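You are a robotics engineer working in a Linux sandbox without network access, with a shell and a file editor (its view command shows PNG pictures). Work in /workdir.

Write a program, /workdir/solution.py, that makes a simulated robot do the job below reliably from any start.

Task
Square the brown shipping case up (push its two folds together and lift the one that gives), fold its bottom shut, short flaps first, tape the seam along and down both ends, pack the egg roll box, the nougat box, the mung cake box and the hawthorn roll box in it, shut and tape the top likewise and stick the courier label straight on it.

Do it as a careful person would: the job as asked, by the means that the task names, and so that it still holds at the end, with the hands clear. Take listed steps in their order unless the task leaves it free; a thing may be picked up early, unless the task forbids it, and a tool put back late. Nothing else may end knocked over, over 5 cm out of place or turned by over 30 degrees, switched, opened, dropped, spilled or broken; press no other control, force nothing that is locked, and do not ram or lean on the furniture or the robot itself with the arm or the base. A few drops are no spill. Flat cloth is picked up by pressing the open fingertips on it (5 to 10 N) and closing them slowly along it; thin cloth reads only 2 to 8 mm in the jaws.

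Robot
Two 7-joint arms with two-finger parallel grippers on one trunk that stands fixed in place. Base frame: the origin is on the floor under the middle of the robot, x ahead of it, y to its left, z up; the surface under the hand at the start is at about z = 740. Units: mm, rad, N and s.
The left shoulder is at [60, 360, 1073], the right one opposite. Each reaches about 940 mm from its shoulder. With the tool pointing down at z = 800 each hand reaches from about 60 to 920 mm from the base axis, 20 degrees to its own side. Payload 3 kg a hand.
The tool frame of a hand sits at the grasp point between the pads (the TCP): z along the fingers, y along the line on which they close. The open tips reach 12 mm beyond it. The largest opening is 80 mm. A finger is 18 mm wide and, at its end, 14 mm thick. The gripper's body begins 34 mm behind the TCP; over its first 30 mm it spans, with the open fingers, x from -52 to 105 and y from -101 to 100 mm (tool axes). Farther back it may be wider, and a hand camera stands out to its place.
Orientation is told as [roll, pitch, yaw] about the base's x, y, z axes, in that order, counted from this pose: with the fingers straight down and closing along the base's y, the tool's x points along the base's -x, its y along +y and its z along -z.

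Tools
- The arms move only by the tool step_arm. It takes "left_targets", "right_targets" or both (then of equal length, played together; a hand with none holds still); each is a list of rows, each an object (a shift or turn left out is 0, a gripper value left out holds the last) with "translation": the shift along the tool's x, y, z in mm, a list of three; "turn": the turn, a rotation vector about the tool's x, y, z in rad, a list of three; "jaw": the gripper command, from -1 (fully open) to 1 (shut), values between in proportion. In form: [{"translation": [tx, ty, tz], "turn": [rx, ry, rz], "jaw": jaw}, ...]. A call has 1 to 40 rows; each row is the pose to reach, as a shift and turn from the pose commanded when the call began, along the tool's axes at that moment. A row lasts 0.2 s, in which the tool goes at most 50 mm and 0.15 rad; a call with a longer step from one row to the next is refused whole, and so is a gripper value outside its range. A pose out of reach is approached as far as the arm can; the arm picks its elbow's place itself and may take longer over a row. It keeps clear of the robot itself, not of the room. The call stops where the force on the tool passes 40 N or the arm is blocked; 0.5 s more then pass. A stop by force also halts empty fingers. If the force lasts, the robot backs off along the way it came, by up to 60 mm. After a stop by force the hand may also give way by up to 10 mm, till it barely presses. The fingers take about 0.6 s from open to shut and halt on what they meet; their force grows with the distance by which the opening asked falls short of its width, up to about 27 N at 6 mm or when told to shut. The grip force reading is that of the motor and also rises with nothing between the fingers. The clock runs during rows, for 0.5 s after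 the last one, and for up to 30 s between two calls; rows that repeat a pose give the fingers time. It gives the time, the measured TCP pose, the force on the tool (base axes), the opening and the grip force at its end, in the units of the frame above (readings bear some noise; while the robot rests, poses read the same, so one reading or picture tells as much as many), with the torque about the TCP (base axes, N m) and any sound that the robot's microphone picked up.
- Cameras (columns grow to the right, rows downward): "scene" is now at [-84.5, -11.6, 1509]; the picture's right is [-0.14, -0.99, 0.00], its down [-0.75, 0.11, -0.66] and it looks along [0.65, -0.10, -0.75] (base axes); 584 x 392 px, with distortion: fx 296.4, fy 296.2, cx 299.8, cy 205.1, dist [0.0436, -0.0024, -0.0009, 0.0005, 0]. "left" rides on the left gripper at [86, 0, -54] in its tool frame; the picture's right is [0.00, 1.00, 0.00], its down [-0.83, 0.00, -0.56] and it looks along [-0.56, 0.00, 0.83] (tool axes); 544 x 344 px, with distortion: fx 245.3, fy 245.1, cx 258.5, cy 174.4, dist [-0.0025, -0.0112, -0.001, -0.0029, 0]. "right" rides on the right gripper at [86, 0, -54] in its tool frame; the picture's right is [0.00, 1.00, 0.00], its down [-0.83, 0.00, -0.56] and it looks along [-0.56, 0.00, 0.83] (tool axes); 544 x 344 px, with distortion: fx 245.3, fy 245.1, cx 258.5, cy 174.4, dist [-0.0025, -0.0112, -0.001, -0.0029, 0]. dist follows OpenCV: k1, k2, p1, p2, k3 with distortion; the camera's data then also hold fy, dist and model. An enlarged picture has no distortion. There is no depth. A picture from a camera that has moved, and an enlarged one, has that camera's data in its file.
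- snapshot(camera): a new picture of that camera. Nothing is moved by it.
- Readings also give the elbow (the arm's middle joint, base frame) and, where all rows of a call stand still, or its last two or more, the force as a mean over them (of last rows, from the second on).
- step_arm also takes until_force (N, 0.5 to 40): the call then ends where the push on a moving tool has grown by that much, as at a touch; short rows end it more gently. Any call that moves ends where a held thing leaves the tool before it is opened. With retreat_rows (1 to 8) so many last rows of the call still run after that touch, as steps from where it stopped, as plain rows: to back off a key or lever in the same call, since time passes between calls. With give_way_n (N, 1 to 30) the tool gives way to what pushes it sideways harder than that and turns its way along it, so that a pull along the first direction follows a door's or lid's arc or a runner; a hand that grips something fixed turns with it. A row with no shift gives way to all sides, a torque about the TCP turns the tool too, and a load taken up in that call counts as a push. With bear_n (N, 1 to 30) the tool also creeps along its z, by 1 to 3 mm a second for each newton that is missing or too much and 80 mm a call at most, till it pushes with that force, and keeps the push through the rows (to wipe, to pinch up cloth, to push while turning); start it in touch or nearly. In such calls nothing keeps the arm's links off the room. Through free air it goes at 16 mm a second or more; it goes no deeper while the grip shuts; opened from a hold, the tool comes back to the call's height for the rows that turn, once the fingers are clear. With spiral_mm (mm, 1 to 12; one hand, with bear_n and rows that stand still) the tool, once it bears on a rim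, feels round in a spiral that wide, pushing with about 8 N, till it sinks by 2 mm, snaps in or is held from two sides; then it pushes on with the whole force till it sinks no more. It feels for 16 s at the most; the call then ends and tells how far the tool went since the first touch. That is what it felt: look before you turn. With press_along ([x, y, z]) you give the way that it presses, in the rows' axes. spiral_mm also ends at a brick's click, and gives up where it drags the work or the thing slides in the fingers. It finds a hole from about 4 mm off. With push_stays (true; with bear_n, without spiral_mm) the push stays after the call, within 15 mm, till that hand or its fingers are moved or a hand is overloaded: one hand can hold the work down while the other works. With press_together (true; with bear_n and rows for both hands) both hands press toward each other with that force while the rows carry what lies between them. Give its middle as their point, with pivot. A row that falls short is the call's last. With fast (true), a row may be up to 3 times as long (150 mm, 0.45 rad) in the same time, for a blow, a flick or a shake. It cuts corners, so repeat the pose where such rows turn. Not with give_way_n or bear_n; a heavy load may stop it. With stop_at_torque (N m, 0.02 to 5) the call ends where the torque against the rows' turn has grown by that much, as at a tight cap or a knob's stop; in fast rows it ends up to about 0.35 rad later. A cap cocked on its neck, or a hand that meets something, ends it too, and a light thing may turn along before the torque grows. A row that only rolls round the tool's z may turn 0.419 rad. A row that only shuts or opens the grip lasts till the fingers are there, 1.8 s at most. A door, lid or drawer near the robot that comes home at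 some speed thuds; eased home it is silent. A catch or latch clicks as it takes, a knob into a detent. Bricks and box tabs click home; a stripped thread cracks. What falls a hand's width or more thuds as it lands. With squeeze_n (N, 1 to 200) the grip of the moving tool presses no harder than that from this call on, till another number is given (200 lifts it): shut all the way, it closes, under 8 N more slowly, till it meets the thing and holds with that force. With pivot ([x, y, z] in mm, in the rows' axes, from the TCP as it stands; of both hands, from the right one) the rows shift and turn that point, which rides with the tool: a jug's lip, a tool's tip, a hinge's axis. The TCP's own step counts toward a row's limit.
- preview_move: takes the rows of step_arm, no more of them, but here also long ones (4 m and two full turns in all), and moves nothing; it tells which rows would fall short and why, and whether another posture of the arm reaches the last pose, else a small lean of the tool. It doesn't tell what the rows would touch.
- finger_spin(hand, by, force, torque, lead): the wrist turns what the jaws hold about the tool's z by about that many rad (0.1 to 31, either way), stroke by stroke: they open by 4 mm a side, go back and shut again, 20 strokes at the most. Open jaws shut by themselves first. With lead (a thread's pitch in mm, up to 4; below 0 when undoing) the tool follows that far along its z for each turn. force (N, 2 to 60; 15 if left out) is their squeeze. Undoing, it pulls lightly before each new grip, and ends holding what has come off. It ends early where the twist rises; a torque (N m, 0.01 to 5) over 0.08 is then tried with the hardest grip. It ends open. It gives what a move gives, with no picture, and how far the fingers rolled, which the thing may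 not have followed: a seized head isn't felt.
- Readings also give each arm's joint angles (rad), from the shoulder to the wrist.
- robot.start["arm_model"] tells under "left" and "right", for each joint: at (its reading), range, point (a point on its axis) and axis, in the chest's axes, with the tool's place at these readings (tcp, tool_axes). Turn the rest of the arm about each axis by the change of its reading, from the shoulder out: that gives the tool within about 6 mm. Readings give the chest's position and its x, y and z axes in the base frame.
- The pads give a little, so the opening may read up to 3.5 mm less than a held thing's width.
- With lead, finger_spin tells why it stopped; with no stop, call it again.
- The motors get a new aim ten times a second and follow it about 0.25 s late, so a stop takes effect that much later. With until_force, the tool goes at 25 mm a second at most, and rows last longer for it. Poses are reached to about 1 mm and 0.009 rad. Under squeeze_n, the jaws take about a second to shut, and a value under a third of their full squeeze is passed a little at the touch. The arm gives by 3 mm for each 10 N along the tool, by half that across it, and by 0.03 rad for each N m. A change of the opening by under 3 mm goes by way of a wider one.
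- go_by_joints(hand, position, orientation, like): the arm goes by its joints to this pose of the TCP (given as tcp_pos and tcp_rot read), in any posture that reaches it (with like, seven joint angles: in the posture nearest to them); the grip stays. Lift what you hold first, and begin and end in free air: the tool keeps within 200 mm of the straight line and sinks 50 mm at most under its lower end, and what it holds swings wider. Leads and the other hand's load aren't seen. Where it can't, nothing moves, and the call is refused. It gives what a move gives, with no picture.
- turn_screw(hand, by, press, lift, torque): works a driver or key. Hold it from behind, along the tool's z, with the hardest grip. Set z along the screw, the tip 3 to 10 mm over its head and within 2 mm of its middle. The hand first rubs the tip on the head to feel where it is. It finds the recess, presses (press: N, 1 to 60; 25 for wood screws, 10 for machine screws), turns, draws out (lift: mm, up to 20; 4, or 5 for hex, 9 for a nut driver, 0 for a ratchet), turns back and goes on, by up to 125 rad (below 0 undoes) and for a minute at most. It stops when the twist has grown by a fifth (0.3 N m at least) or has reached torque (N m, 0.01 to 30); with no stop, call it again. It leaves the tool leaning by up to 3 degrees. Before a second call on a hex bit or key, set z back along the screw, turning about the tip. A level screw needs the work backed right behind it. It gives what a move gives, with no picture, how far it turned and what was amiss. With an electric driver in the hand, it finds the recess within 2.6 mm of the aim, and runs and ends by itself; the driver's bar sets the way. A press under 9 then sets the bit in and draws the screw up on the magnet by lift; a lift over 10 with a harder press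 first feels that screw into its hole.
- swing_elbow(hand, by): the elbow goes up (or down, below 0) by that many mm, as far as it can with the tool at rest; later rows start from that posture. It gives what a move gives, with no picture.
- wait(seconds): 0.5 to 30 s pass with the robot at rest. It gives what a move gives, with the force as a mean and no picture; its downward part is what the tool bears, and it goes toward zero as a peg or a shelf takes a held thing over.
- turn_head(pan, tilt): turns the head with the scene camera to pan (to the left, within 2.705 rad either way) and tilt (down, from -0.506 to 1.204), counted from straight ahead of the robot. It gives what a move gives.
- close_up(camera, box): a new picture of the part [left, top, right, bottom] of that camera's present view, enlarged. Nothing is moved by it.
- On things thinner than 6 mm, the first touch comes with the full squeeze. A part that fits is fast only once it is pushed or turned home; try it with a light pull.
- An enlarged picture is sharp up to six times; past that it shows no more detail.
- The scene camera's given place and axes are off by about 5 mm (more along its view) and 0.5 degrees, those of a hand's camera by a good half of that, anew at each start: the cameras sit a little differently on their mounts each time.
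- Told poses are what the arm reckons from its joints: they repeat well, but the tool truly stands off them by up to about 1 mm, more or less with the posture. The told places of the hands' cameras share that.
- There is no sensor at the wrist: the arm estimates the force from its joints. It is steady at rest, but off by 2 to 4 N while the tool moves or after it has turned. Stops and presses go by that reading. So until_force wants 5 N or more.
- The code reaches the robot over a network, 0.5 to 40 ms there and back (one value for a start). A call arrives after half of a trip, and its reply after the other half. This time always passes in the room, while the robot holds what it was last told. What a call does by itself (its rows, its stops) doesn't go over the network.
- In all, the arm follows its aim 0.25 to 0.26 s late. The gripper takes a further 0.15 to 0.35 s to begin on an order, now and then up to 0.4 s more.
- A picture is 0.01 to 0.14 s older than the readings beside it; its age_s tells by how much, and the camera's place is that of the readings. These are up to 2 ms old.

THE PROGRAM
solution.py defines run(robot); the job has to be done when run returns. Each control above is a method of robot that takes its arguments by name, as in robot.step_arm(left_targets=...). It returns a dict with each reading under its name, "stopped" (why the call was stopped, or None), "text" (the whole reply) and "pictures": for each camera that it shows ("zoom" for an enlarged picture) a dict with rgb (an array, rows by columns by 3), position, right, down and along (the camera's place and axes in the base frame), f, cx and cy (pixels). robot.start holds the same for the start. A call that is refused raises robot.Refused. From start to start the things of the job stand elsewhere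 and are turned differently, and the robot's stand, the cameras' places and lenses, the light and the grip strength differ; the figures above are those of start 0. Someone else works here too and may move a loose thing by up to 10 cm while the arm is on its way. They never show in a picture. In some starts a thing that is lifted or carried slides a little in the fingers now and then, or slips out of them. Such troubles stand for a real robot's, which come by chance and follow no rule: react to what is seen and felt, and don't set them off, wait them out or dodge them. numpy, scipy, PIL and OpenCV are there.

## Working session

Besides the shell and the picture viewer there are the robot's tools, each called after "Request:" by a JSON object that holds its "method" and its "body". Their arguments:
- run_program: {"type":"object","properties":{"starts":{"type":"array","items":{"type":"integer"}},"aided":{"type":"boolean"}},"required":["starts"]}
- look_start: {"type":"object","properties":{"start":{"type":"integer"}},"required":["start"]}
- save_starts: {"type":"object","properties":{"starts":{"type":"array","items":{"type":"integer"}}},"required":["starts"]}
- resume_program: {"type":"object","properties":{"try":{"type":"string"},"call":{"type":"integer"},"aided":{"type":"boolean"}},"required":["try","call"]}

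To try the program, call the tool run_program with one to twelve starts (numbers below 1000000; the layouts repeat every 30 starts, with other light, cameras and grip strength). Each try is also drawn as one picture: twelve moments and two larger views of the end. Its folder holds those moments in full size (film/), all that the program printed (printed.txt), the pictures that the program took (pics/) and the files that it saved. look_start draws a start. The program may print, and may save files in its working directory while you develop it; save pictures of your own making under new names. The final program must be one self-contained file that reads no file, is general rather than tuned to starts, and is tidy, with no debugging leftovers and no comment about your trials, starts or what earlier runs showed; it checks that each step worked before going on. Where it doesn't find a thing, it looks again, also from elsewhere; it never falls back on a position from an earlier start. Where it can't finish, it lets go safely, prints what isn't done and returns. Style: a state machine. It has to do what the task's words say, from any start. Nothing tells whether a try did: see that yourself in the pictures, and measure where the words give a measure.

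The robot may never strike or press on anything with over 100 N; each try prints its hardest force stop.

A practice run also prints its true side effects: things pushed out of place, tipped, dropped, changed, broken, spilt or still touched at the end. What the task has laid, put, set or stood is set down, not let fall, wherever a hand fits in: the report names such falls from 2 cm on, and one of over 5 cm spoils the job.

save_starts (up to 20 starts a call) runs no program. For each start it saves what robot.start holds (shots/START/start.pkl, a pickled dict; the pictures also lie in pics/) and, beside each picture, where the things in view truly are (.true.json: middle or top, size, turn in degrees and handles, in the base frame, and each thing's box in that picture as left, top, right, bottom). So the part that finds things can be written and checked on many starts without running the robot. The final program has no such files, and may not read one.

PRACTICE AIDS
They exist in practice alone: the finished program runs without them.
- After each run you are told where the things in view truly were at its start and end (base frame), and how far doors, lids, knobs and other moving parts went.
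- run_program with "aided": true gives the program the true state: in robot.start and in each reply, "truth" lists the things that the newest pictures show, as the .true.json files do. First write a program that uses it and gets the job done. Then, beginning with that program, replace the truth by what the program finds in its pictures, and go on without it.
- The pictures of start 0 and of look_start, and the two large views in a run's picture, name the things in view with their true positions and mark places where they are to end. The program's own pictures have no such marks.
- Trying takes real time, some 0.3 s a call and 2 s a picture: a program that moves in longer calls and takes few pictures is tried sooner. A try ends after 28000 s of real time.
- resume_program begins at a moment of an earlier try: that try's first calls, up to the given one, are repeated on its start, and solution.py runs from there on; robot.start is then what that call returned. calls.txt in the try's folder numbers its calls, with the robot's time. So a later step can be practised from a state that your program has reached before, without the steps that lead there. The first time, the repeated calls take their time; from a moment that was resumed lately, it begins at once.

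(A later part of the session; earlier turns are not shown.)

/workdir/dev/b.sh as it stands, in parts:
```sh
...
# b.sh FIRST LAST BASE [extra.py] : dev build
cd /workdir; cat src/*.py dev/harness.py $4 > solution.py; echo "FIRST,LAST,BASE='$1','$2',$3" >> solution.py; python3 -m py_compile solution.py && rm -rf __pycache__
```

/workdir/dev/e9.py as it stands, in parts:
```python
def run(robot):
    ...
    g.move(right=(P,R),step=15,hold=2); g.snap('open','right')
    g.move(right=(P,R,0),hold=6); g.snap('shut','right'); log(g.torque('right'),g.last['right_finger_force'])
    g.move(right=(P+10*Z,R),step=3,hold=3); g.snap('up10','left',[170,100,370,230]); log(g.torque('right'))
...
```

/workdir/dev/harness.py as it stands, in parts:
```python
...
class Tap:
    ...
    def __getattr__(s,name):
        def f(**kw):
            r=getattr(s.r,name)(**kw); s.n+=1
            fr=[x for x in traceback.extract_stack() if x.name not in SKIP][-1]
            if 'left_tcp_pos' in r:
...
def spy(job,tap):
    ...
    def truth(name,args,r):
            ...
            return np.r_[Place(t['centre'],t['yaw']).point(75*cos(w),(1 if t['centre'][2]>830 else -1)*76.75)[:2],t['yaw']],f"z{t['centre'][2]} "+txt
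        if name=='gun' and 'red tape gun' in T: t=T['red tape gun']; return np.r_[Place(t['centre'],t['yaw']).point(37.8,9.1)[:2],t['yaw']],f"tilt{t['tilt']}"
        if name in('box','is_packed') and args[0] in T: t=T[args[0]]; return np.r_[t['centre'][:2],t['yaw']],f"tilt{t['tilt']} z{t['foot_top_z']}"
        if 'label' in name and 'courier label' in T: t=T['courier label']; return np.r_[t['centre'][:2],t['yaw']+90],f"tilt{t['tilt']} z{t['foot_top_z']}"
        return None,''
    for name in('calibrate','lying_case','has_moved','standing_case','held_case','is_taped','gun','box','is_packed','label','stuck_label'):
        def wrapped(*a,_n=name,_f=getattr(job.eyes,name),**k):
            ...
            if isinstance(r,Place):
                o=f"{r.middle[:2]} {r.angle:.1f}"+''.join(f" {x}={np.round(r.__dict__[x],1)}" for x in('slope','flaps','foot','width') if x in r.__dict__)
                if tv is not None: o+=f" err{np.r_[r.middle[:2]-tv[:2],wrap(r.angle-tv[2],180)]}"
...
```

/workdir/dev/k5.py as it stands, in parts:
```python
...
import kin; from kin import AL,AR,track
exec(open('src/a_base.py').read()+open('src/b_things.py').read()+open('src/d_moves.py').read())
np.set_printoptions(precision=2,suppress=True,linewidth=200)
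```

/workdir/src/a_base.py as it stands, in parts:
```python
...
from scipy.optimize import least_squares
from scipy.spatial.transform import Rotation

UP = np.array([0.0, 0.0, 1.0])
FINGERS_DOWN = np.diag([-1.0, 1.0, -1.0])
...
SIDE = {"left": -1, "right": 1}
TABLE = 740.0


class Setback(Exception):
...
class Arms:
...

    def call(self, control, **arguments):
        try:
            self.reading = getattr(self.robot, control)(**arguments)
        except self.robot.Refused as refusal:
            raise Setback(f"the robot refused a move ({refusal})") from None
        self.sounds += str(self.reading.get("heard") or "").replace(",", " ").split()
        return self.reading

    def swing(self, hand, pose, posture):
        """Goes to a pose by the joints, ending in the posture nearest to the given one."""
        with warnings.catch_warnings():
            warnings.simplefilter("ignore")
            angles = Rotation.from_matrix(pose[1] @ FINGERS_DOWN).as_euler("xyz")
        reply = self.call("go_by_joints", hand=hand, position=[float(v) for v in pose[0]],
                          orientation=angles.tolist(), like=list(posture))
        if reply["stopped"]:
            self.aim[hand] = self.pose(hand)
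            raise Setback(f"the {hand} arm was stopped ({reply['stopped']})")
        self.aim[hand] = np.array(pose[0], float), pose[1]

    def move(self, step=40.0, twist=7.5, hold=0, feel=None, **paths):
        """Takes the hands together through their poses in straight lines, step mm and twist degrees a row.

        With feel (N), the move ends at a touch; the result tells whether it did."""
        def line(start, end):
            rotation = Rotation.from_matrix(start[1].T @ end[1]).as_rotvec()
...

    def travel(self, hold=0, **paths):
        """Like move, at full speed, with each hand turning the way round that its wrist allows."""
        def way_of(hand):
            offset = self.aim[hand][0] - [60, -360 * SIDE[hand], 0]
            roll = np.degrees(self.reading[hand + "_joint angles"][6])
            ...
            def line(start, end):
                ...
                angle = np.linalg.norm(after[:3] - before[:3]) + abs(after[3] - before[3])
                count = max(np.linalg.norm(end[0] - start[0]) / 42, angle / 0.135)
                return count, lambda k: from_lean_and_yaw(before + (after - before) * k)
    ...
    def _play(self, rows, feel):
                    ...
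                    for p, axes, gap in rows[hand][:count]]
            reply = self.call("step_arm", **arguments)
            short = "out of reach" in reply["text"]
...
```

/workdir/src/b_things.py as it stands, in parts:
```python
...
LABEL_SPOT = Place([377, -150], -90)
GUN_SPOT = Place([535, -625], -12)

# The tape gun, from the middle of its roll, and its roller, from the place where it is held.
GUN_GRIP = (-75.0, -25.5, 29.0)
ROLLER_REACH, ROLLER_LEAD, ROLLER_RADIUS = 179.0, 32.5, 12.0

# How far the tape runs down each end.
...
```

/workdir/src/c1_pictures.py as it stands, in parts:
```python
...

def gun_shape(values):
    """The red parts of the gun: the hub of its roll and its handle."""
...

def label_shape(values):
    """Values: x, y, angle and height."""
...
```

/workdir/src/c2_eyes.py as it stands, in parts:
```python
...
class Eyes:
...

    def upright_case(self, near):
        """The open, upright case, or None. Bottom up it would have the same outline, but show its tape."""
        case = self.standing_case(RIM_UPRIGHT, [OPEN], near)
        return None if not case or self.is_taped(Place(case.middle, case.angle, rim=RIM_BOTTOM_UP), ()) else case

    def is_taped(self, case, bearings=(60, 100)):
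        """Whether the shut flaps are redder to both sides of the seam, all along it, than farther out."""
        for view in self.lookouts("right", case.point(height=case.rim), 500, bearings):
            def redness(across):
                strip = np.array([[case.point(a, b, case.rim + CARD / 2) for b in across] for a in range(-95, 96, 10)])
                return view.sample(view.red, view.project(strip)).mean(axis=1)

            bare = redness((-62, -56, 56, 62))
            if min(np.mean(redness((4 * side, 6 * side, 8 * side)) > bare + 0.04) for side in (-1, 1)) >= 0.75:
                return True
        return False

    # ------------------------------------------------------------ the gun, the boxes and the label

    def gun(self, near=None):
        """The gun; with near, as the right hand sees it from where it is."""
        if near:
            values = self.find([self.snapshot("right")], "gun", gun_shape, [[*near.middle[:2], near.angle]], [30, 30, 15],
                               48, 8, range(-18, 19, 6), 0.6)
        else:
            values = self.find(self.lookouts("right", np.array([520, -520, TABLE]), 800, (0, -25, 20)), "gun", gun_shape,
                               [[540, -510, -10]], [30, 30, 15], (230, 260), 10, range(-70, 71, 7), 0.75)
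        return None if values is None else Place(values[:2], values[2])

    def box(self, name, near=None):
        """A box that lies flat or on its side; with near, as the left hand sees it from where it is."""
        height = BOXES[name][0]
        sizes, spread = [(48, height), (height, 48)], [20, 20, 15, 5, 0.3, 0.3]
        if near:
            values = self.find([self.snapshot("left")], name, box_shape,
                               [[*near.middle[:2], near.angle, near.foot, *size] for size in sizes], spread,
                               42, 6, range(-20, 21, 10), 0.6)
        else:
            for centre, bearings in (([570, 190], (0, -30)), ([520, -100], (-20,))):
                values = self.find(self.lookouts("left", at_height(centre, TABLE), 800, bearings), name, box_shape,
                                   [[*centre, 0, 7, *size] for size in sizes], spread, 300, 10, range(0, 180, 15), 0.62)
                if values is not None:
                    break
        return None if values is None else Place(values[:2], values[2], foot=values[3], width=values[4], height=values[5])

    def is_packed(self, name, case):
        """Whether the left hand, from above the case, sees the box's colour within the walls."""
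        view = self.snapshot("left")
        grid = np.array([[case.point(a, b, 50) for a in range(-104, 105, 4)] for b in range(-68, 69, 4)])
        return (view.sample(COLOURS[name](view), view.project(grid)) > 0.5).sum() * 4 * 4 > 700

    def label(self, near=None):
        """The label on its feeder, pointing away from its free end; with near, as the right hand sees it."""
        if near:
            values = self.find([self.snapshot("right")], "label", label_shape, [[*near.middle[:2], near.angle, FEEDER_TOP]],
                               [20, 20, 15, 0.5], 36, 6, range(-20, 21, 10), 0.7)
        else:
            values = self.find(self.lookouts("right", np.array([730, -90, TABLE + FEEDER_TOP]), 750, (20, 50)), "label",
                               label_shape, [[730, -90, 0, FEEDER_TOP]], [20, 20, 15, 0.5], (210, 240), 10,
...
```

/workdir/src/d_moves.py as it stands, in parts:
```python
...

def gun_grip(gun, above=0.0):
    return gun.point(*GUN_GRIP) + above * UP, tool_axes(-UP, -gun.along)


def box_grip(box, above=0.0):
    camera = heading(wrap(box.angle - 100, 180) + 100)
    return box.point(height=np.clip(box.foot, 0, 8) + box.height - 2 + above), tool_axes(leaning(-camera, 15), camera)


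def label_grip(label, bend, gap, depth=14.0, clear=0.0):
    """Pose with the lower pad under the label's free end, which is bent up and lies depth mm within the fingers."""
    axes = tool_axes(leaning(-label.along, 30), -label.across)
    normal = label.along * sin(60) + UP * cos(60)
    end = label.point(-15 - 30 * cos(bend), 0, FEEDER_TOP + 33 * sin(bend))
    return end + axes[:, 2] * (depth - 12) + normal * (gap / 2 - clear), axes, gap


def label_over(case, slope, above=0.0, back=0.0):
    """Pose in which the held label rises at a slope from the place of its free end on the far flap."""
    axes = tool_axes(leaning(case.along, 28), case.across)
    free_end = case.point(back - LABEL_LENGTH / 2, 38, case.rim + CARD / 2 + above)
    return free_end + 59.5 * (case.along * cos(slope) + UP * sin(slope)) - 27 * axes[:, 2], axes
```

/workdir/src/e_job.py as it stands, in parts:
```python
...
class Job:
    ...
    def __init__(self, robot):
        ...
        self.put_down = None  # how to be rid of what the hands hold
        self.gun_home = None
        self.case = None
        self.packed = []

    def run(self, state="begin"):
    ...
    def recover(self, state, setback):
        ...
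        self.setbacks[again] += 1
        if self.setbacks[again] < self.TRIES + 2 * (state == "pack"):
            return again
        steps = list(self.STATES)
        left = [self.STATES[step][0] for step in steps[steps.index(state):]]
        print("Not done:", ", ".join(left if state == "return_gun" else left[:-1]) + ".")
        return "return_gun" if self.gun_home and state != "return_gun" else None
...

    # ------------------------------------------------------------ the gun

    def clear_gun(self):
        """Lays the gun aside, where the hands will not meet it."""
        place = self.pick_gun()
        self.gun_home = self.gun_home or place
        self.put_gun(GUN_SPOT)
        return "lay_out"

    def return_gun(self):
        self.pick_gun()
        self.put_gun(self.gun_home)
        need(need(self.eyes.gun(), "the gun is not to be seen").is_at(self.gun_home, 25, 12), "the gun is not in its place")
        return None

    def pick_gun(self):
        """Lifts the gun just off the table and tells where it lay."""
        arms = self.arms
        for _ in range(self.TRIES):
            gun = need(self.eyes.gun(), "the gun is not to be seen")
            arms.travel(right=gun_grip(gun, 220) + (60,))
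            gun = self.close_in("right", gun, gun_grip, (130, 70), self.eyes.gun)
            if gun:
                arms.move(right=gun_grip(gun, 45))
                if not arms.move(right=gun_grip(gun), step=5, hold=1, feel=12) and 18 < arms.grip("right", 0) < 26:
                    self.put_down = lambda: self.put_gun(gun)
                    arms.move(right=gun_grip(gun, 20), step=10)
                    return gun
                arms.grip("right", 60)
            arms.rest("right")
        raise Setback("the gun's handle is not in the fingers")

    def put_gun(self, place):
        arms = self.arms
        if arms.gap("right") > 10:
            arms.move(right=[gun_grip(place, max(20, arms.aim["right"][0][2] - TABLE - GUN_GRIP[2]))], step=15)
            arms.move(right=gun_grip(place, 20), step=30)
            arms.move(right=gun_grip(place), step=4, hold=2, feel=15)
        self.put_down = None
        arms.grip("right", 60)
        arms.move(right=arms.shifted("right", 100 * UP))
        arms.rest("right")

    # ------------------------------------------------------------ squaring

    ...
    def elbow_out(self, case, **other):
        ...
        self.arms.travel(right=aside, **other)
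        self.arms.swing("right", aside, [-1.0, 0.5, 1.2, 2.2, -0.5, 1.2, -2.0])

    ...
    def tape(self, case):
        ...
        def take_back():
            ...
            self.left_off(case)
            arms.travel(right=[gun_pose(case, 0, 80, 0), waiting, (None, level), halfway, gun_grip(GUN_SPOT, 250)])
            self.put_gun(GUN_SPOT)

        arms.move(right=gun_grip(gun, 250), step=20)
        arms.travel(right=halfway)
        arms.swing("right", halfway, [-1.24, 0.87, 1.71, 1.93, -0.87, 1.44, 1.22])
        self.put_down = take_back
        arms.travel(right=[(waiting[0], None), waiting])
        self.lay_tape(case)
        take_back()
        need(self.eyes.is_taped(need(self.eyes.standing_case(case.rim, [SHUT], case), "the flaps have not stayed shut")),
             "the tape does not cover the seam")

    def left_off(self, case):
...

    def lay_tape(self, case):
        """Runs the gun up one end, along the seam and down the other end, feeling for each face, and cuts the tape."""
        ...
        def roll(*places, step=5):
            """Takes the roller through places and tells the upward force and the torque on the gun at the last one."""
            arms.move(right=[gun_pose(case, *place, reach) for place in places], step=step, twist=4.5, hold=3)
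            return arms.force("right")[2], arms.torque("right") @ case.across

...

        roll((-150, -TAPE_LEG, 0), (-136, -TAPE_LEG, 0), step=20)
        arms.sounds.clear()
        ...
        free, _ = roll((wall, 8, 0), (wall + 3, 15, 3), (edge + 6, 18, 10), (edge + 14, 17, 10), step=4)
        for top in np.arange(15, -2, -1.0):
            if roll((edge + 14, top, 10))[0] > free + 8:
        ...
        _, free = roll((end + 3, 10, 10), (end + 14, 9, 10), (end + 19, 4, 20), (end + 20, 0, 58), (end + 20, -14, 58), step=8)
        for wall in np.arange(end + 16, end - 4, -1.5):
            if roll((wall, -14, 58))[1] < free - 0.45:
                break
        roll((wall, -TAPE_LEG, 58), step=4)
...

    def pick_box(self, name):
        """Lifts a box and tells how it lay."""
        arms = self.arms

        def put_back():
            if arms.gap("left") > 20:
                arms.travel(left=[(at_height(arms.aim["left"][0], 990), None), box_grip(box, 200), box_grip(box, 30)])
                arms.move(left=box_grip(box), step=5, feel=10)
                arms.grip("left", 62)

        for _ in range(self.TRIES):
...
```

View /workdir/runs/071_start12/film.png

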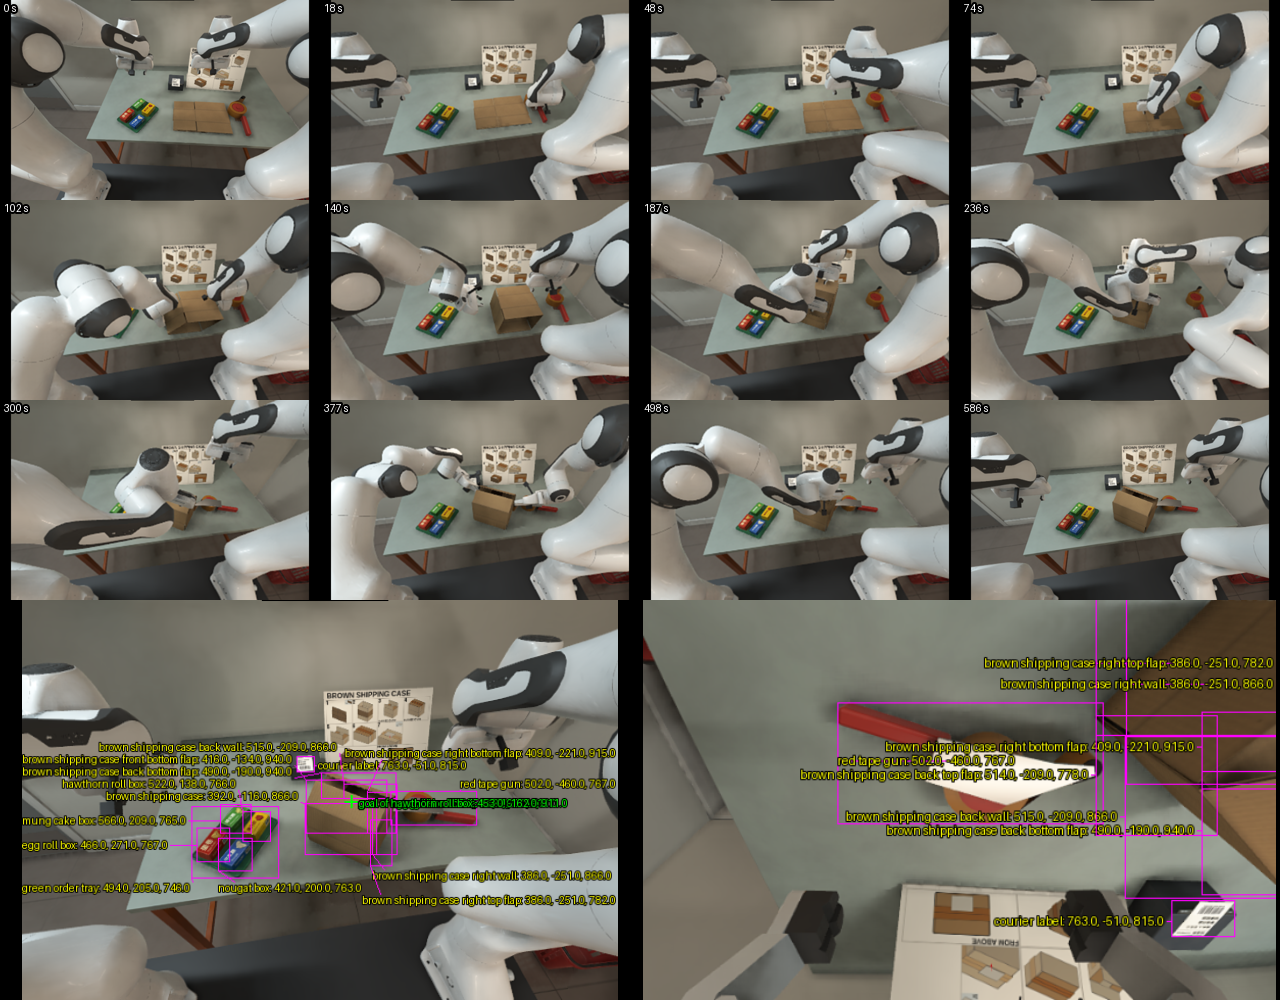

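```bash
cd /workdir
python3 - <<'EOF'
from PIL import Image
import glob,numpy as np
ims=[]
for s in (1,3,5,10,11):
    row=[]
    for h in('left','right'):
        a=np.array(Image.open(glob.glob(f'/workdir/runs/071_start{s}/v*ends_{h}.png')[0]))[::-1,::-1]
        row.append(a[70:290,150:420])
    ims.append(np.vstack(row))
Image.fromarray(np.hstack(ims)).save('/tmp/a.png')
EOF
```

```text
(no output)
```

View /tmp/a.png

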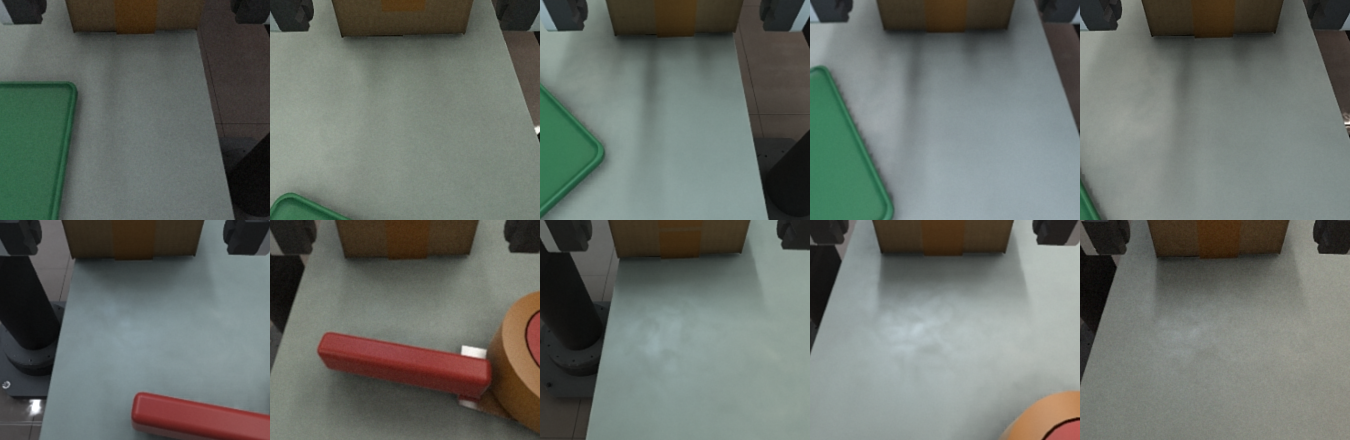

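```bash
cd /workdir && python3 - <<'EOF'
from PIL import Image
import glob,numpy as np,cv2
ims=[]
for s in (1,3,5,10,11):
    row=[]
    for h in('left','right'):
        a=np.array(Image.open(glob.glob(f'/workdir/runs/071_start{s}/v*ends_{h}.png')[0]))[::-1,::-1]
        row.append(cv2.resize(np.clip(a[0:120,195:375]*1.7,0,255).astype(np.uint8),None,fx=1.5,fy=1.5,interpolation=cv2.INTER_CUBIC))
    ims.append(np.vstack(row))
Image.fromarray(np.hstack(ims)).save('/tmp/a.png')
EOF
```

```text
(no output)
```

View /tmp/a.png

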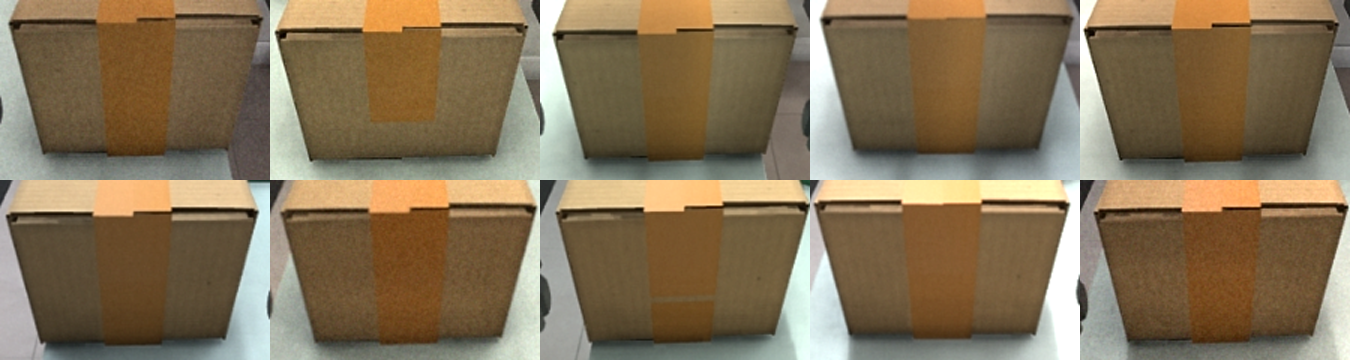

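```bash
cd /workdir
ls runs/071_start12/d1[5-6]*gun*; python3 dev/pm.py 3 0.8 runs/071_start12/d152_gun_zoom.pkl runs/071_start12/d154_gun_right.pkl runs/071_start12/d120_gun_right.pkl; sed -n 1,52p dev/kin.py | grep -E "^def|^class" 
```

```text
runs/071_start12/d152_gun_zoom.pkl
runs/071_start12/d154_gun_right.pkl
runs/071_start12/d158_gun_right.pkl
runs/071_start12/d162_gun_right.pkl
class Arm:
def unit(v): v=np.asarray(v,float); return v/np.linalg.norm(v)
def rot(axis,deg): return Rot.from_rotvec(unit(axis)*rad(deg)).as_matrix()
def frame(z,x):
def track(A,poses,q=None,show=True):
```

View /tmp/a.png

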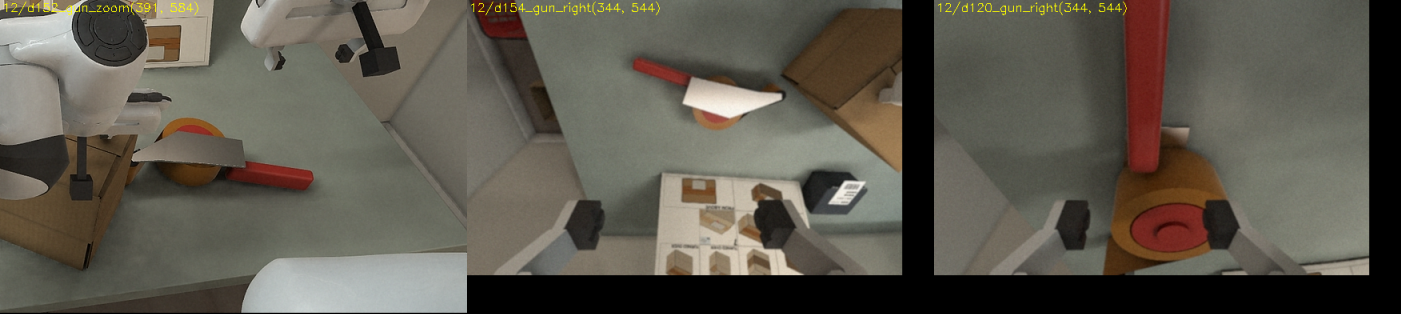

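```bash
cd /workdir && rm -rf dev/src_v2 && cp -r src dev/src_v2 && python3 - <<'EOF'
def sub(p,*pairs):
    s=open(p).read()
    for a,b in pairs:
        assert s.count(a)==1,(p,s.count(a),a[:60])
        s=s.replace(a,b)
    open(p,'w').write(s)
def between(p,a,b,new):
    s=open(p).read(); i=s.index(a); j=s.index(b,i); open(p,'w').write(s[:i]+new+s[j:])

sub('src/a_base.py',
('''TABLE = 740.0
''','''TABLE = 740.0
SHOULDER = {hand: np.array([60.0, -360.0 * SIDE[hand], 1073.0]) for hand in HANDS}
'''),
('self.aim[hand][0] - [60, -360 * SIDE[hand], 0]','self.aim[hand][0] - SHOULDER[hand]'),
('''    def travel(self, hold=0, **paths):
        """Like move, at full speed, with each hand turning the way round that its wrist allows."""''',
'''    def travel(self, hold=0, pace=1.0, **paths):
        """Like move, at a share of full speed, with each hand turning the way round that its wrist allows."""'''),
('count = max(np.linalg.norm(end[0] - start[0]) / 42, angle / 0.135)','count = max(np.linalg.norm(end[0] - start[0]) / 42, angle / 0.135) / pace'))

sub('src/b_things.py',
('''GUN_SPOT = Place([535, -625], -12)
''','''GUN_SPOT = Place([535, -625], -12)
BOX_SPOT = Place([380, 230], 0)
'''),
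('''# The tape gun, from the middle of its roll, and its roller, from the place where it is held.
GUN_GRIP = (-75.0, -25.5, 29.0)
ROLLER_REACH, ROLLER_LEAD, ROLLER_RADIUS = 179.0, 32.5, 12.0
''','''# The tape gun, from the middle of its roll: where it is held, the end of its handle and its nose.
GUN_GRIP = (-71.0, -25.5, 29.0)
GUN_TAIL, GUN_NOSE = -186.0, 116.0

# Its roller, from the place where it is held.
ROLLER_REACH, ROLLER_LEAD = 175.0, 32.5
'''))

between('src/c1_pictures.py','def gun_shape','def label_shape','''def gun_shape(values, face=1):
    """The red parts of the gun: the hub of its roll and its handle. Face down (-1), its plate hides some of both."""
    gun = Place(values[:2], values[2])
    section = [(10.6 * side, 16 * up) for side in (-1, 1) for up in (-0.7, 0.7)] \\
        + [(6.4 * side, 16 * up) for side in (-1, 1) for up in (-1, 1)]
    arc, front = (range(0, 360, 15), -60) if face > 0 else (range(-150, -29, 15), -72)
    return [np.array([gun.point(36 * cos(a), 36 * sin(a), 53) for a in arc]),
            np.array([gun.point(u, face * GUN_GRIP[1] + v, GUN_GRIP[2] + h) for u in (GUN_TAIL, front) for v, h in section])]


''')

between('src/c2_eyes.py','    def gun(self','    def box(self','''    def gun(self, near=None):
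        """The gun, face up (1) or down (-1); with near, as the right hand sees it from where it is."""
        def shape(face):
            return lambda values: gun_shape(values, face)

        if near:
            values = self.find([self.snapshot("right")], "gun", shape(near.face), [[*near.middle[:2], near.angle]],
                               [30, 30, 15], 48, 8, range(-18, 19, 6), 0.6)
            return None if values is None else Place(values[:2], values[2], face=near.face)
        for centre, bearings in (([520, -520], (0, -25)), ([520, -80], (30, 60))):
            for view in self.lookouts("right", at_height(centre, TABLE), 800, bearings):
                for face in (1, -1):
                    values = self.find([view], "gun", shape(face), [[*centre, 0]], [30, 30, 15], 280, 10,
                                       range(-175, 180, 7), 0.75)
                    if values is not None:
                        return Place(values[:2], wrap(values[2]), face=face)
        return None

    def handle(self):
        """The slope of the held gun's handle against the tool's x axis and its place on the z axis, or None."""
        picture = self.arms.robot.snapshot(camera="right")["pictures"]["right"]
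        logs = np.log(cv2.GaussianBlur(picture["rgb"].astype(np.float32), (0, 0), 1) + 8)
        rows, middle = np.arange(30, 250, 4), int(picture["cx"])
        redness = (2 * logs[..., 0] - logs[..., 1] - logs[..., 1:].max(axis=2))[rows]
        typical = np.median(redness[:, middle - 20:middle + 20], axis=1, keepdims=True)
        if np.median(typical) < 0.8:
            return None
        red = redness > 0.6 * typical
        widths = np.cumprod(red[:, middle:], axis=1).sum(axis=1) + np.cumprod(red[:, middle - 1::-1], axis=1).sum(axis=1)
        line = theilslopes(widths, rows, method="joint")
        ends = rows[[0, -1]]
        rays = picture["along"] + np.outer((ends - picture["cy"]) / picture["f"], picture["down"])
        points = picture["position"] + rays * (21.2 * picture["f"] / (line.slope * ends + line.intercept))[:, None]
        p, axes = self.arms.pose("right")
        x, _, z = ((points - p) @ axes).T
        slope, height = np.polyfit(x, z, 1)
        return np.array([np.degrees(np.arctan(slope)), height])

''')
sub('src/a_base.py',('from scipy.spatial.transform import Rotation\n','from scipy.spatial.transform import Rotation\nfrom scipy.stats import theilslopes\n'))
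between('src/c2_eyes.py','    def upright_case','    # ------------------------------------------------------------ the gun','''    def upright_case(self, near):
        """The open, upright case, or None. Bottom up it would have the same outline, but show its tape."""
        case = self.standing_case(RIM_UPRIGHT, [OPEN], near)
        return None if not case or self.seam_is_taped(Place(case.middle, case.angle, rim=RIM_BOTTOM_UP), ()) else case

    @staticmethod
    def shows_tape(view, line, across):
        """Whether the card is redder to both sides of a line of points, all along it, than farther out."""
        def redness(offsets):
            return view.sample(view.red, view.project(line[:, None] + np.outer(offsets, across))).mean(axis=1)

        bare = redness((-58, -50, 50, 58))
        return min(np.mean(redness(side * np.array([4, 6, 8])) > bare + 0.04) for side in (-1, 1)) >= 0.75

    def seam_is_taped(self, case, bearings=(60, 100)):
        seam = np.array([case.point(along, 0, case.rim + CARD / 2) for along in range(-95, 96, 10)])
        return any(self.shows_tape(view, seam, case.across)
                   for view in self.lookouts("right", case.point(height=case.rim), 500, bearings))

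    def end_is_taped(self, case, hand):
        """Whether tape runs down the end of the case that is on a hand's side."""
        leg = np.array([case.point(SIDE[hand] * HALF_LONG, 0, case.rim - depth) for depth in range(9, 34, 3)])
        view = self.from_above(hand, leg[0], 90 * SIDE[hand] - 15, case.rim + 150, 165)
        self.arms.rest(hand)
        return self.shows_tape(view, leg, case.across)

''')
sub('src/c2_eyes.py',
('sizes, spread = [(48, height), (height, 48)], [20, 20, 15, 5, 0.3, 0.3]','sizes, spread = [(48, height), (height, 48)], [20, 20, 15, 2.5, 0.3, 0.3]'),
('near.angle, near.foot, *size]','near.angle, 7, *size]'))

between('src/d_moves.py','def gun_grip','def label_grip','''def gun_grip(gun, above=0.0):
    return gun.point(*GUN_GRIP) + above * UP, tool_axes(-UP, -gun.along)


def slid(pose, slide):
    """The pose in which the hand holds a thing as it would in the given one, had the thing not slid in the fingers."""
    axes = pose[1] @ turn([0, 1, 0], slide[0])
    return pose[0] - slide[1] * axes[:, 2], axes


def box_grip(box, above=0.0, fingers=None):
    """Pose of the left hand on a box. It leans as it must in the case, unless the fingers' direction is given."""
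    camera = heading(wrap(box.angle - 100, 180) + 100)
    return (box.point(height=np.clip(box.foot, 0, 8) + box.height - 2 + above),
            tool_axes(leaning(-camera, 15) if fingers is None else fingers, camera))


def stretched_fingers(box):
    """The direction in which the left hand's fingers reach a box that is too far for the usual grip, else None."""
    p, axes = box_grip(box)
    away = at_height(p - SHOULDER["left"], 0)
    if np.linalg.norm(away - at_height(210 * axes[:, 2], 0)) > 775:
        return leaning(-unit(away), np.clip((np.linalg.norm(away) - 765) / 3.6, 0, 18))
    return None


''')

J='src/e_job.py'
sub(J,
('''        self.gun_home = None
''','''        self.gun_home = None
        self.first_hold = None  # how the gun's handle lay in the fingers when they shut on it
        self.after_gun = "lay_out"
'''),
('''        if self.setbacks[again] < self.TRIES + 2 * (state == "pack"):
            return again
''','''        if self.setbacks[again] < self.TRIES + 2 * (state == "pack"):
            if state.startswith("tape"):
                self.after_gun, again = again, "clear_gun"
            return again
'''))
between(J,'    def clear_gun','    # ------------------------------------------------------------ squaring','''    def clear_gun(self):
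        """Lays the gun aside, where the hands will not meet it."""
        gun = need(self.eyes.gun(), "the gun is not to be seen")
        self.gun_home = self.gun_home or gun
        if gun.face < 0 or not gun.is_at(GUN_SPOT, 25, 12):
            self.pick_gun()
            self.put_gun(GUN_SPOT)
        return self.after_gun

    def return_gun(self):
        self.pick_gun()
        self.put_gun(self.gun_home)
        need(need(self.eyes.gun(), "the gun is not to be seen").is_at(self.gun_home, 25, 12), "the gun is not in its place")
        return None

    def pick_gun(self):
        """Lifts the gun just off the table and tells where it lay."""
        arms = self.arms
        for _ in range(self.TRIES):
            gun = need(self.eyes.gun(), "the gun is not to be seen")
            if gun.face < 0 or abs(gun.angle) > 100:
                self.right_gun(gun)
                continue
            arms.travel(right=gun_grip(gun, 220) + (60,))
            gun = self.close_in("right", gun, gun_grip, (130, 70), self.eyes.gun)
            if gun:
                arms.move(right=gun_grip(gun, 45))
                if not arms.move(right=gun_grip(gun), step=5, hold=1, feel=12) and 18 < arms.grip("right", 0) < 26:
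                    self.first_hold = self.eyes.handle()
                    self.put_down = lambda: self.put_gun(gun)
                    arms.move(right=gun_grip(gun, 20), step=5)
                    return gun
                arms.grip("right", 60)
            arms.rest("right")
        raise Setback("the gun's handle is not in the fingers")

    def gun_slide(self):
        """How far the gun has turned and sunk in the fingers."""
        need(self.arms.gap("right") > 10, "the gun has slipped out of the fingers")
        now = self.eyes.handle()
        return np.zeros(2) if now is None or self.first_hold is None else np.clip(now - self.first_hold, -18, 18)

    def put_gun(self, place):
        arms = self.arms
        if arms.gap("right") > 10:
            height = max(arms.aim["right"][0][2] - TABLE - GUN_GRIP[2], 20)
            arms.move(right=slid((at_height(arms.aim["right"][0], TABLE + GUN_GRIP[2] + height), arms.aim["right"][1]),
                                 self.gun_slide()), step=10)
            arms.travel(right=gun_grip(place, height), pace=0.5)
            slide = self.gun_slide()
            arms.move(right=slid(gun_grip(place, 20), slide), step=25)
            arms.move(right=slid(gun_grip(place), slide), step=4, hold=2, feel=15)
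        self.put_down = None
        arms.grip("right", 60)
        arms.move(right=arms.shifted("right", 100 * UP))
        arms.rest("right")

    def right_gun(self, gun):
        """Lifts a fallen gun by the end of its handle, so that it hangs, and lays it down face up."""
        arms = self.arms
        length = GUN_NOSE - GUN_TAIL - 18

        def raised(place, camera, angle, pitch=0.0, above=0.0):
            """Pose on the end of the handle, which is raised about the gun's nose."""
            p = place.point(GUN_NOSE - length * cos(angle) + GUN_GRIP[2] * sin(angle), place.face * GUN_GRIP[1],
                            length * sin(angle) + GUN_GRIP[2] * cos(angle) + above)
            return p, tool_axes(leaning(-place.along, pitch), camera * place.along)

        self.eyes.from_above("right", gun.point(-70), 0, 330)
        gun = need(self.eyes.gun(gun), "the gun is no longer where it was seen")
        camera = 1 if gun.along @ heading(165) > 0 else -1
        arms.travel(right=[raised(gun, camera, 0, above=above) + (60,) for above in (220, 45)])
        need(not arms.move(right=raised(gun, camera, 0), step=5, hold=1, feel=12), "the way to the gun's handle is not free")
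        self.put_down = lambda: (arms.move(right=(at_height(arms.aim["right"][0], TABLE + 40), None), step=5, feel=10),
                                 arms.grip("right", 60))
        need(18 < arms.grip("right", 0) < 26, "the gun's handle is not in the fingers")
        arms.move(right=[raised(gun, camera, angle) for angle in range(10, 81, 10)] + [raised(gun, camera, 85, above=45)], step=12)
        camera *= gun.face
        place = Place([500, -520], 80, face=1) if camera > 0 else Place(GUN_SPOT.middle, GUN_SPOT.angle, face=1)
        arms.travel(right=raised(place, camera, 85, above=45), pace=0.4)
        arms.move(right=[raised(place, camera, 75, 40, 40)]
                  + [raised(place, camera, angle, min(40, angle - 20)) for angle in range(70, 19, -10)]
                  + [raised(place, camera, 10)], step=10, twist=3)
        arms.move(right=raised(place, camera, 0), step=4, hold=2, feel=12)
        self.put_down = None
        arms.grip("right", 60)
        arms.move(right=arms.shifted("right", 100 * UP))
        arms.rest("right")

''')
sub(J,
('''        arms.travel(right=halfway)
        arms.swing("right", halfway, [-1.24, 0.87, 1.71, 1.93, -0.87, 1.44, 1.22])
        self.put_down = take_back
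        arms.travel(right=[(waiting[0], None), waiting])
        self.lay_tape(case)
        take_back()
        need(self.eyes.is_taped(need(self.eyes.standing_case(case.rim, [SHUT], case), "the flaps have not stayed shut")),
             "the tape does not cover the seam")
''','''        for p in (halfway[0], [560, -400, 1090], [520, -450, 1070]):
            arms.travel(right=(p, level), pace=0.6)
            if arms.swing("right", (p, level), [-1.24, 0.87, 1.71, 1.93, -0.87, 1.44, 1.22], needed=False):
                break
        else:
            raise Setback("the right arm finds no way to put its elbow out")
        self.put_down = take_back
        arms.travel(right=[halfway, (waiting[0], None), waiting], pace=0.6)
        self.lay_tape(case, self.gun_slide())
        take_back()
        case = need(self.eyes.standing_case(case.rim, [SHUT], case), "the flaps have not stayed shut")
        need(self.eyes.seam_is_taped(case), "the tape does not cover the seam")
        for hand in HANDS:
            need(self.eyes.end_is_taped(case, hand), f"the tape does not run down the {hand} end")
'''),
('''halfway, gun_grip(GUN_SPOT, 250)])
''','''halfway, gun_grip(GUN_SPOT, 250)], pace=0.6)
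'''),
('def lay_tape(self, case):','def lay_tape(self, case, slide):'),
('''            arms.move(right=[gun_pose(case, *place, reach) for place in places], step=step, twist=4.5, hold=3)
''','''            arms.move(right=[slid(gun_pose(case, *place, reach), slide) for place in places], step=step, twist=4.5, hold=3)
'''))
between(J,'        roll((-150, -TAPE_LEG, 0), (-136','        for top in','''        roll((-155, -TAPE_LEG, 6), (-137, -TAPE_LEG, 6), step=20)
        arms.sounds.clear()
        for wall in np.arange(-130, -106, 1.5):
            roll((wall, -TAPE_LEG, 6))
            if "rip" in arms.sounds:
                arms.sounds.clear()
                roll((wall + 3, -TAPE_LEG, 6), (wall + 3, -2, 6), step=2)
                break
        if "rip" not in arms.sounds:
            roll((-155, -TAPE_LEG / 2, 6))
            raise Setback("the tape did not take")
        edge = wall + 7
        free, _ = roll((wall + 2, 8, 6), (wall + 4, 15, 8), (edge + 6, 18, 10), (edge + 14, 17, 10), step=4)
''')
sub(J,
('''        for wall in np.arange(end + 16, end - 4, -1.5):
            if roll((wall, -14, 58))[1] < free - 0.45:
''','''        gap = arms.gap("right")
        for wall in np.arange(end + 16, end - 4, -1.5):
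            # A weak grip is pried open before the torque has grown.
            if roll((wall, -14, 58))[1] < free - 0.45 or arms.gap("right") > gap + 0.25:
'''))
between(J,'    def pick_box','    # ------------------------------------------------------------ the label','''    def pick_box(self, name):
        """Lifts a box and tells how it lay. One that lies too far for the usual grip is first set down nearer."""
        arms = self.arms

        def grip(place, above=0.0):
            return box_grip(place, above, fingers)

        def put(place):
            if arms.gap("left") > 20:
                arms.travel(left=[(at_height(arms.aim["left"][0], 980), None), grip(place, 200), grip(place, 30)])
                arms.move(left=grip(place, -2), step=4, feel=8)
            self.put_down = None
            arms.grip("left", 62)
            arms.move(left=arms.shifted("left", 80 * UP))

        for _ in range(self.TRIES + 1):
            box = need(self.eyes.box(name), f"the {name} is not to be seen")
            fingers = stretched_fingers(box)
            arms.travel(left=grip(box, 200) + (62,))
            box = self.close_in("left", box, grip, (110, 50), lambda near: self.eyes.box(name, near))
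            if box:
                arms.move(left=grip(box, 25))
                if not arms.move(left=grip(box), step=5, hold=1, feel=10) and abs(arms.grip("left", 0) - box.width) < 6:
                    self.put_down = lambda: put(box)
                    arms.move(left=[grip(box, 20), grip(box, 200)], step=25)
                    if fingers is None:
                        return box
                    put(Place(BOX_SPOT.middle, box.angle, foot=0, height=box.height))
                arms.grip("left", 62)
            arms.rest("left")
        raise Setback(f"the {name} is not in the fingers")

''')
between('src/a_base.py','    def call(self','    def move(self','''    def call(self, control, **arguments):
        """Uses a control of the robot; a refusal gives None."""
        try:
            self.reading = getattr(self.robot, control)(**arguments)
        except self.robot.Refused:
            return None
        self.sounds += str(self.reading.get("heard") or "").replace(",", " ").split()
        return self.reading

    def swing(self, hand, pose, posture):
        """Goes to a pose by the joints, ending in the posture nearest to the given one; tells whether there was a way."""
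        with warnings.catch_warnings():
            warnings.simplefilter("ignore")
            angles = Rotation.from_matrix(pose[1] @ FINGERS_DOWN).as_euler("xyz")
        reply = self.call("go_by_joints", hand=hand, position=[float(v) for v in pose[0]],
                          orientation=angles.tolist(), like=list(posture))
        if not reply:
            return False
        if reply["stopped"]:
            self.aim[hand] = self.pose(hand)
            raise Setback(f"the {hand} arm was stopped ({reply['stopped']})")
        self.aim[hand] = np.array(pose[0], float), pose[1]
        return True

''')
sub('src/a_base.py',('reply = self.call("step_arm", **arguments)','reply = need(self.call("step_arm", **arguments), "the robot refused a move")'))
sub(J,(', needed=False',''),
('''        self.arms.swing("right", aside, [-1.0, 0.5, 1.2, 2.2, -0.5, 1.2, -2.0])''','''        need(self.arms.swing("right", aside, [-1.0, 0.5, 1.2, 2.2, -0.5, 1.2, -2.0]), "the right elbow does not go out")'''))
sub('dev/harness.py',("'is_taped','gun'","'seam_is_taped','end_is_taped','handle','gun'"),
("            r=getattr(s.r,name)(**kw); s.n+=1\n","            try: r=getattr(s.r,name)(**kw)\n            except s.Refused as e: log('!! REFUSED',name,e); raise\n            s.n+=1\n"),
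("for x in('slope','flaps','foot','width')","for x in('slope','flaps','foot','face')"),
("        if 'label' in name and","        if name=='handle' and 'red tape gun' in T: return None,str(T['red tape gun'])\n        if 'label' in name and"))
EOF
cat > dev/y1.py <<'EOF'
def setup(job):
    def lay_out():
        a=job.arms; e=job.eyes; tap=job.tap
        log('grip force',a.reading['right_finger_force'])
        def truth(tag):
            e.close_up(a.aim['right'][0],700); t=tap.now.get('red tape gun'); p,ax=a.pose('right')
            log('GUN',tag,job.gun_slide() if a.gap('right')<30 else '',t and (t['yaw'],t['tilt'],(np.array(t['centre'])-p)@ax),'T',a.torque('right')@ax*1000,'ff',a.reading['right_finger_force'])
        gun=job.pick_gun(); truth('lift20')
        a.move(right=gun_grip(gun,120),step=20); truth('lift120')
        a.move(right=gun_grip(gun,10),step=10); a.move(right=gun_grip(gun,0),step=4,hold=2); truth('down')
        # pitch the hand while the gun lies on the table
        a.grip('right',40); a.move(right=slid(gun_grip(gun,0),(5,3))); a.grip('right',0); truth('regrip 5,3')
        a.move(right=a.shifted('right',40*UP),step=5); truth('up')
        job.put_gun(GUN_SPOT); g=e.gun()
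        # flip it, then let the program right it
        real=Place.point
        g.face=1; job.flip=True; job.right_gun_dev(g)
        g=e.gun(); job.right_gun(g); g=e.gun()
        job.pick_gun(); job.put_gun(job.gun_home); e.gun()
    job.lay_out=lay_out
    import inspect,textwrap
    src=textwrap.dedent(inspect.getsource(Job.right_gun)).replace('def right_gun','def right_gun_dev').replace('camera *= gun.face','camera *= -gun.face').replace('face=1','face=-1')
    ns={}; exec(src,globals(),ns); Job.right_gun_dev=ns['right_gun_dev']
EOF
python3 - <<'EOF'
import re,textwrap
s=open('/workdir/src/e_job.py').read(); i=s.index('    def right_gun'); j=s.index('    # ---',i)
src=textwrap.dedent(s[i:j]).replace('def right_gun','def right_gun_dev').replace('camera *= gun.face','camera *= -gun.face').replace('face=1','face=-1')
y=open('/workdir/dev/y1.py').read(); y=y[:y.index('    import inspect')]+src+'Job.right_gun_dev=right_gun_dev\n'; open('/workdir/dev/y1.py','w').write(y)
EOF
dev/b.sh begin none 0 dev/y1.py
```

```text
(no output)
```

```bash
cd /workdir && python3 - <<'EOF'
y=open('dev/y1.py').read()
y=y.replace("    camera *= -gun.face","    self.truth('hang'); camera *= -gun.face")
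y=y.replace("""    arms.move(right=[raised(place, camera, 75, 40, 40)]
              + [raised""","""    arms.move(right=raised(place, camera, 75, 40, 40),step=10,twist=3); self.truth('pitched')
    arms.move(right=[raised""")
y=y.replace("        gun=job.pick_gun(); truth","        job.truth=truth; gun=job.pick_gun(); truth")
open('dev/y1.py','w').write(y)
EOF
tail -18 dev/y1.py; dev/b.sh begin none 0 dev/y1.py
```

```text
    need(not arms.move(right=raised(gun, camera, 0), step=5, hold=1, feel=12), "the way to the gun's handle is not free")
    self.put_down = lambda: (arms.move(right=(at_height(arms.aim["right"][0], TABLE + 40), None), step=5, feel=10),
                             arms.grip("right", 60))
    need(18 < arms.grip("right", 0) < 26, "the gun's handle is not in the fingers")
    arms.move(right=[raised(gun, camera, angle) for angle in range(10, 81, 10)] + [raised(gun, camera, 85, above=45)], step=12)
    self.truth('hang'); camera *= -gun.face
    place = Place([500, -520], 80, face=-1) if camera > 0 else Place(GUN_SPOT.middle, GUN_SPOT.angle, face=-1)
    arms.travel(right=raised(place, camera, 85, above=45), pace=0.4)
    arms.move(right=raised(place, camera, 75, 40, 40),step=10,twist=3); self.truth('pitched')
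    arms.move(right=[raised(place, camera, angle, min(40, angle - 20)) for angle in range(70, 19, -10)]
              + [raised(place, camera, 10)], step=10, twist=3)
    arms.move(right=raised(place, camera, 0), step=4, hold=2, feel=12)
    self.put_down = None
    arms.grip("right", 60)
    arms.move(right=arms.shifted("right", 100 * UP))
    arms.rest("right")

Job.right_gun_dev=right_gun_dev
```

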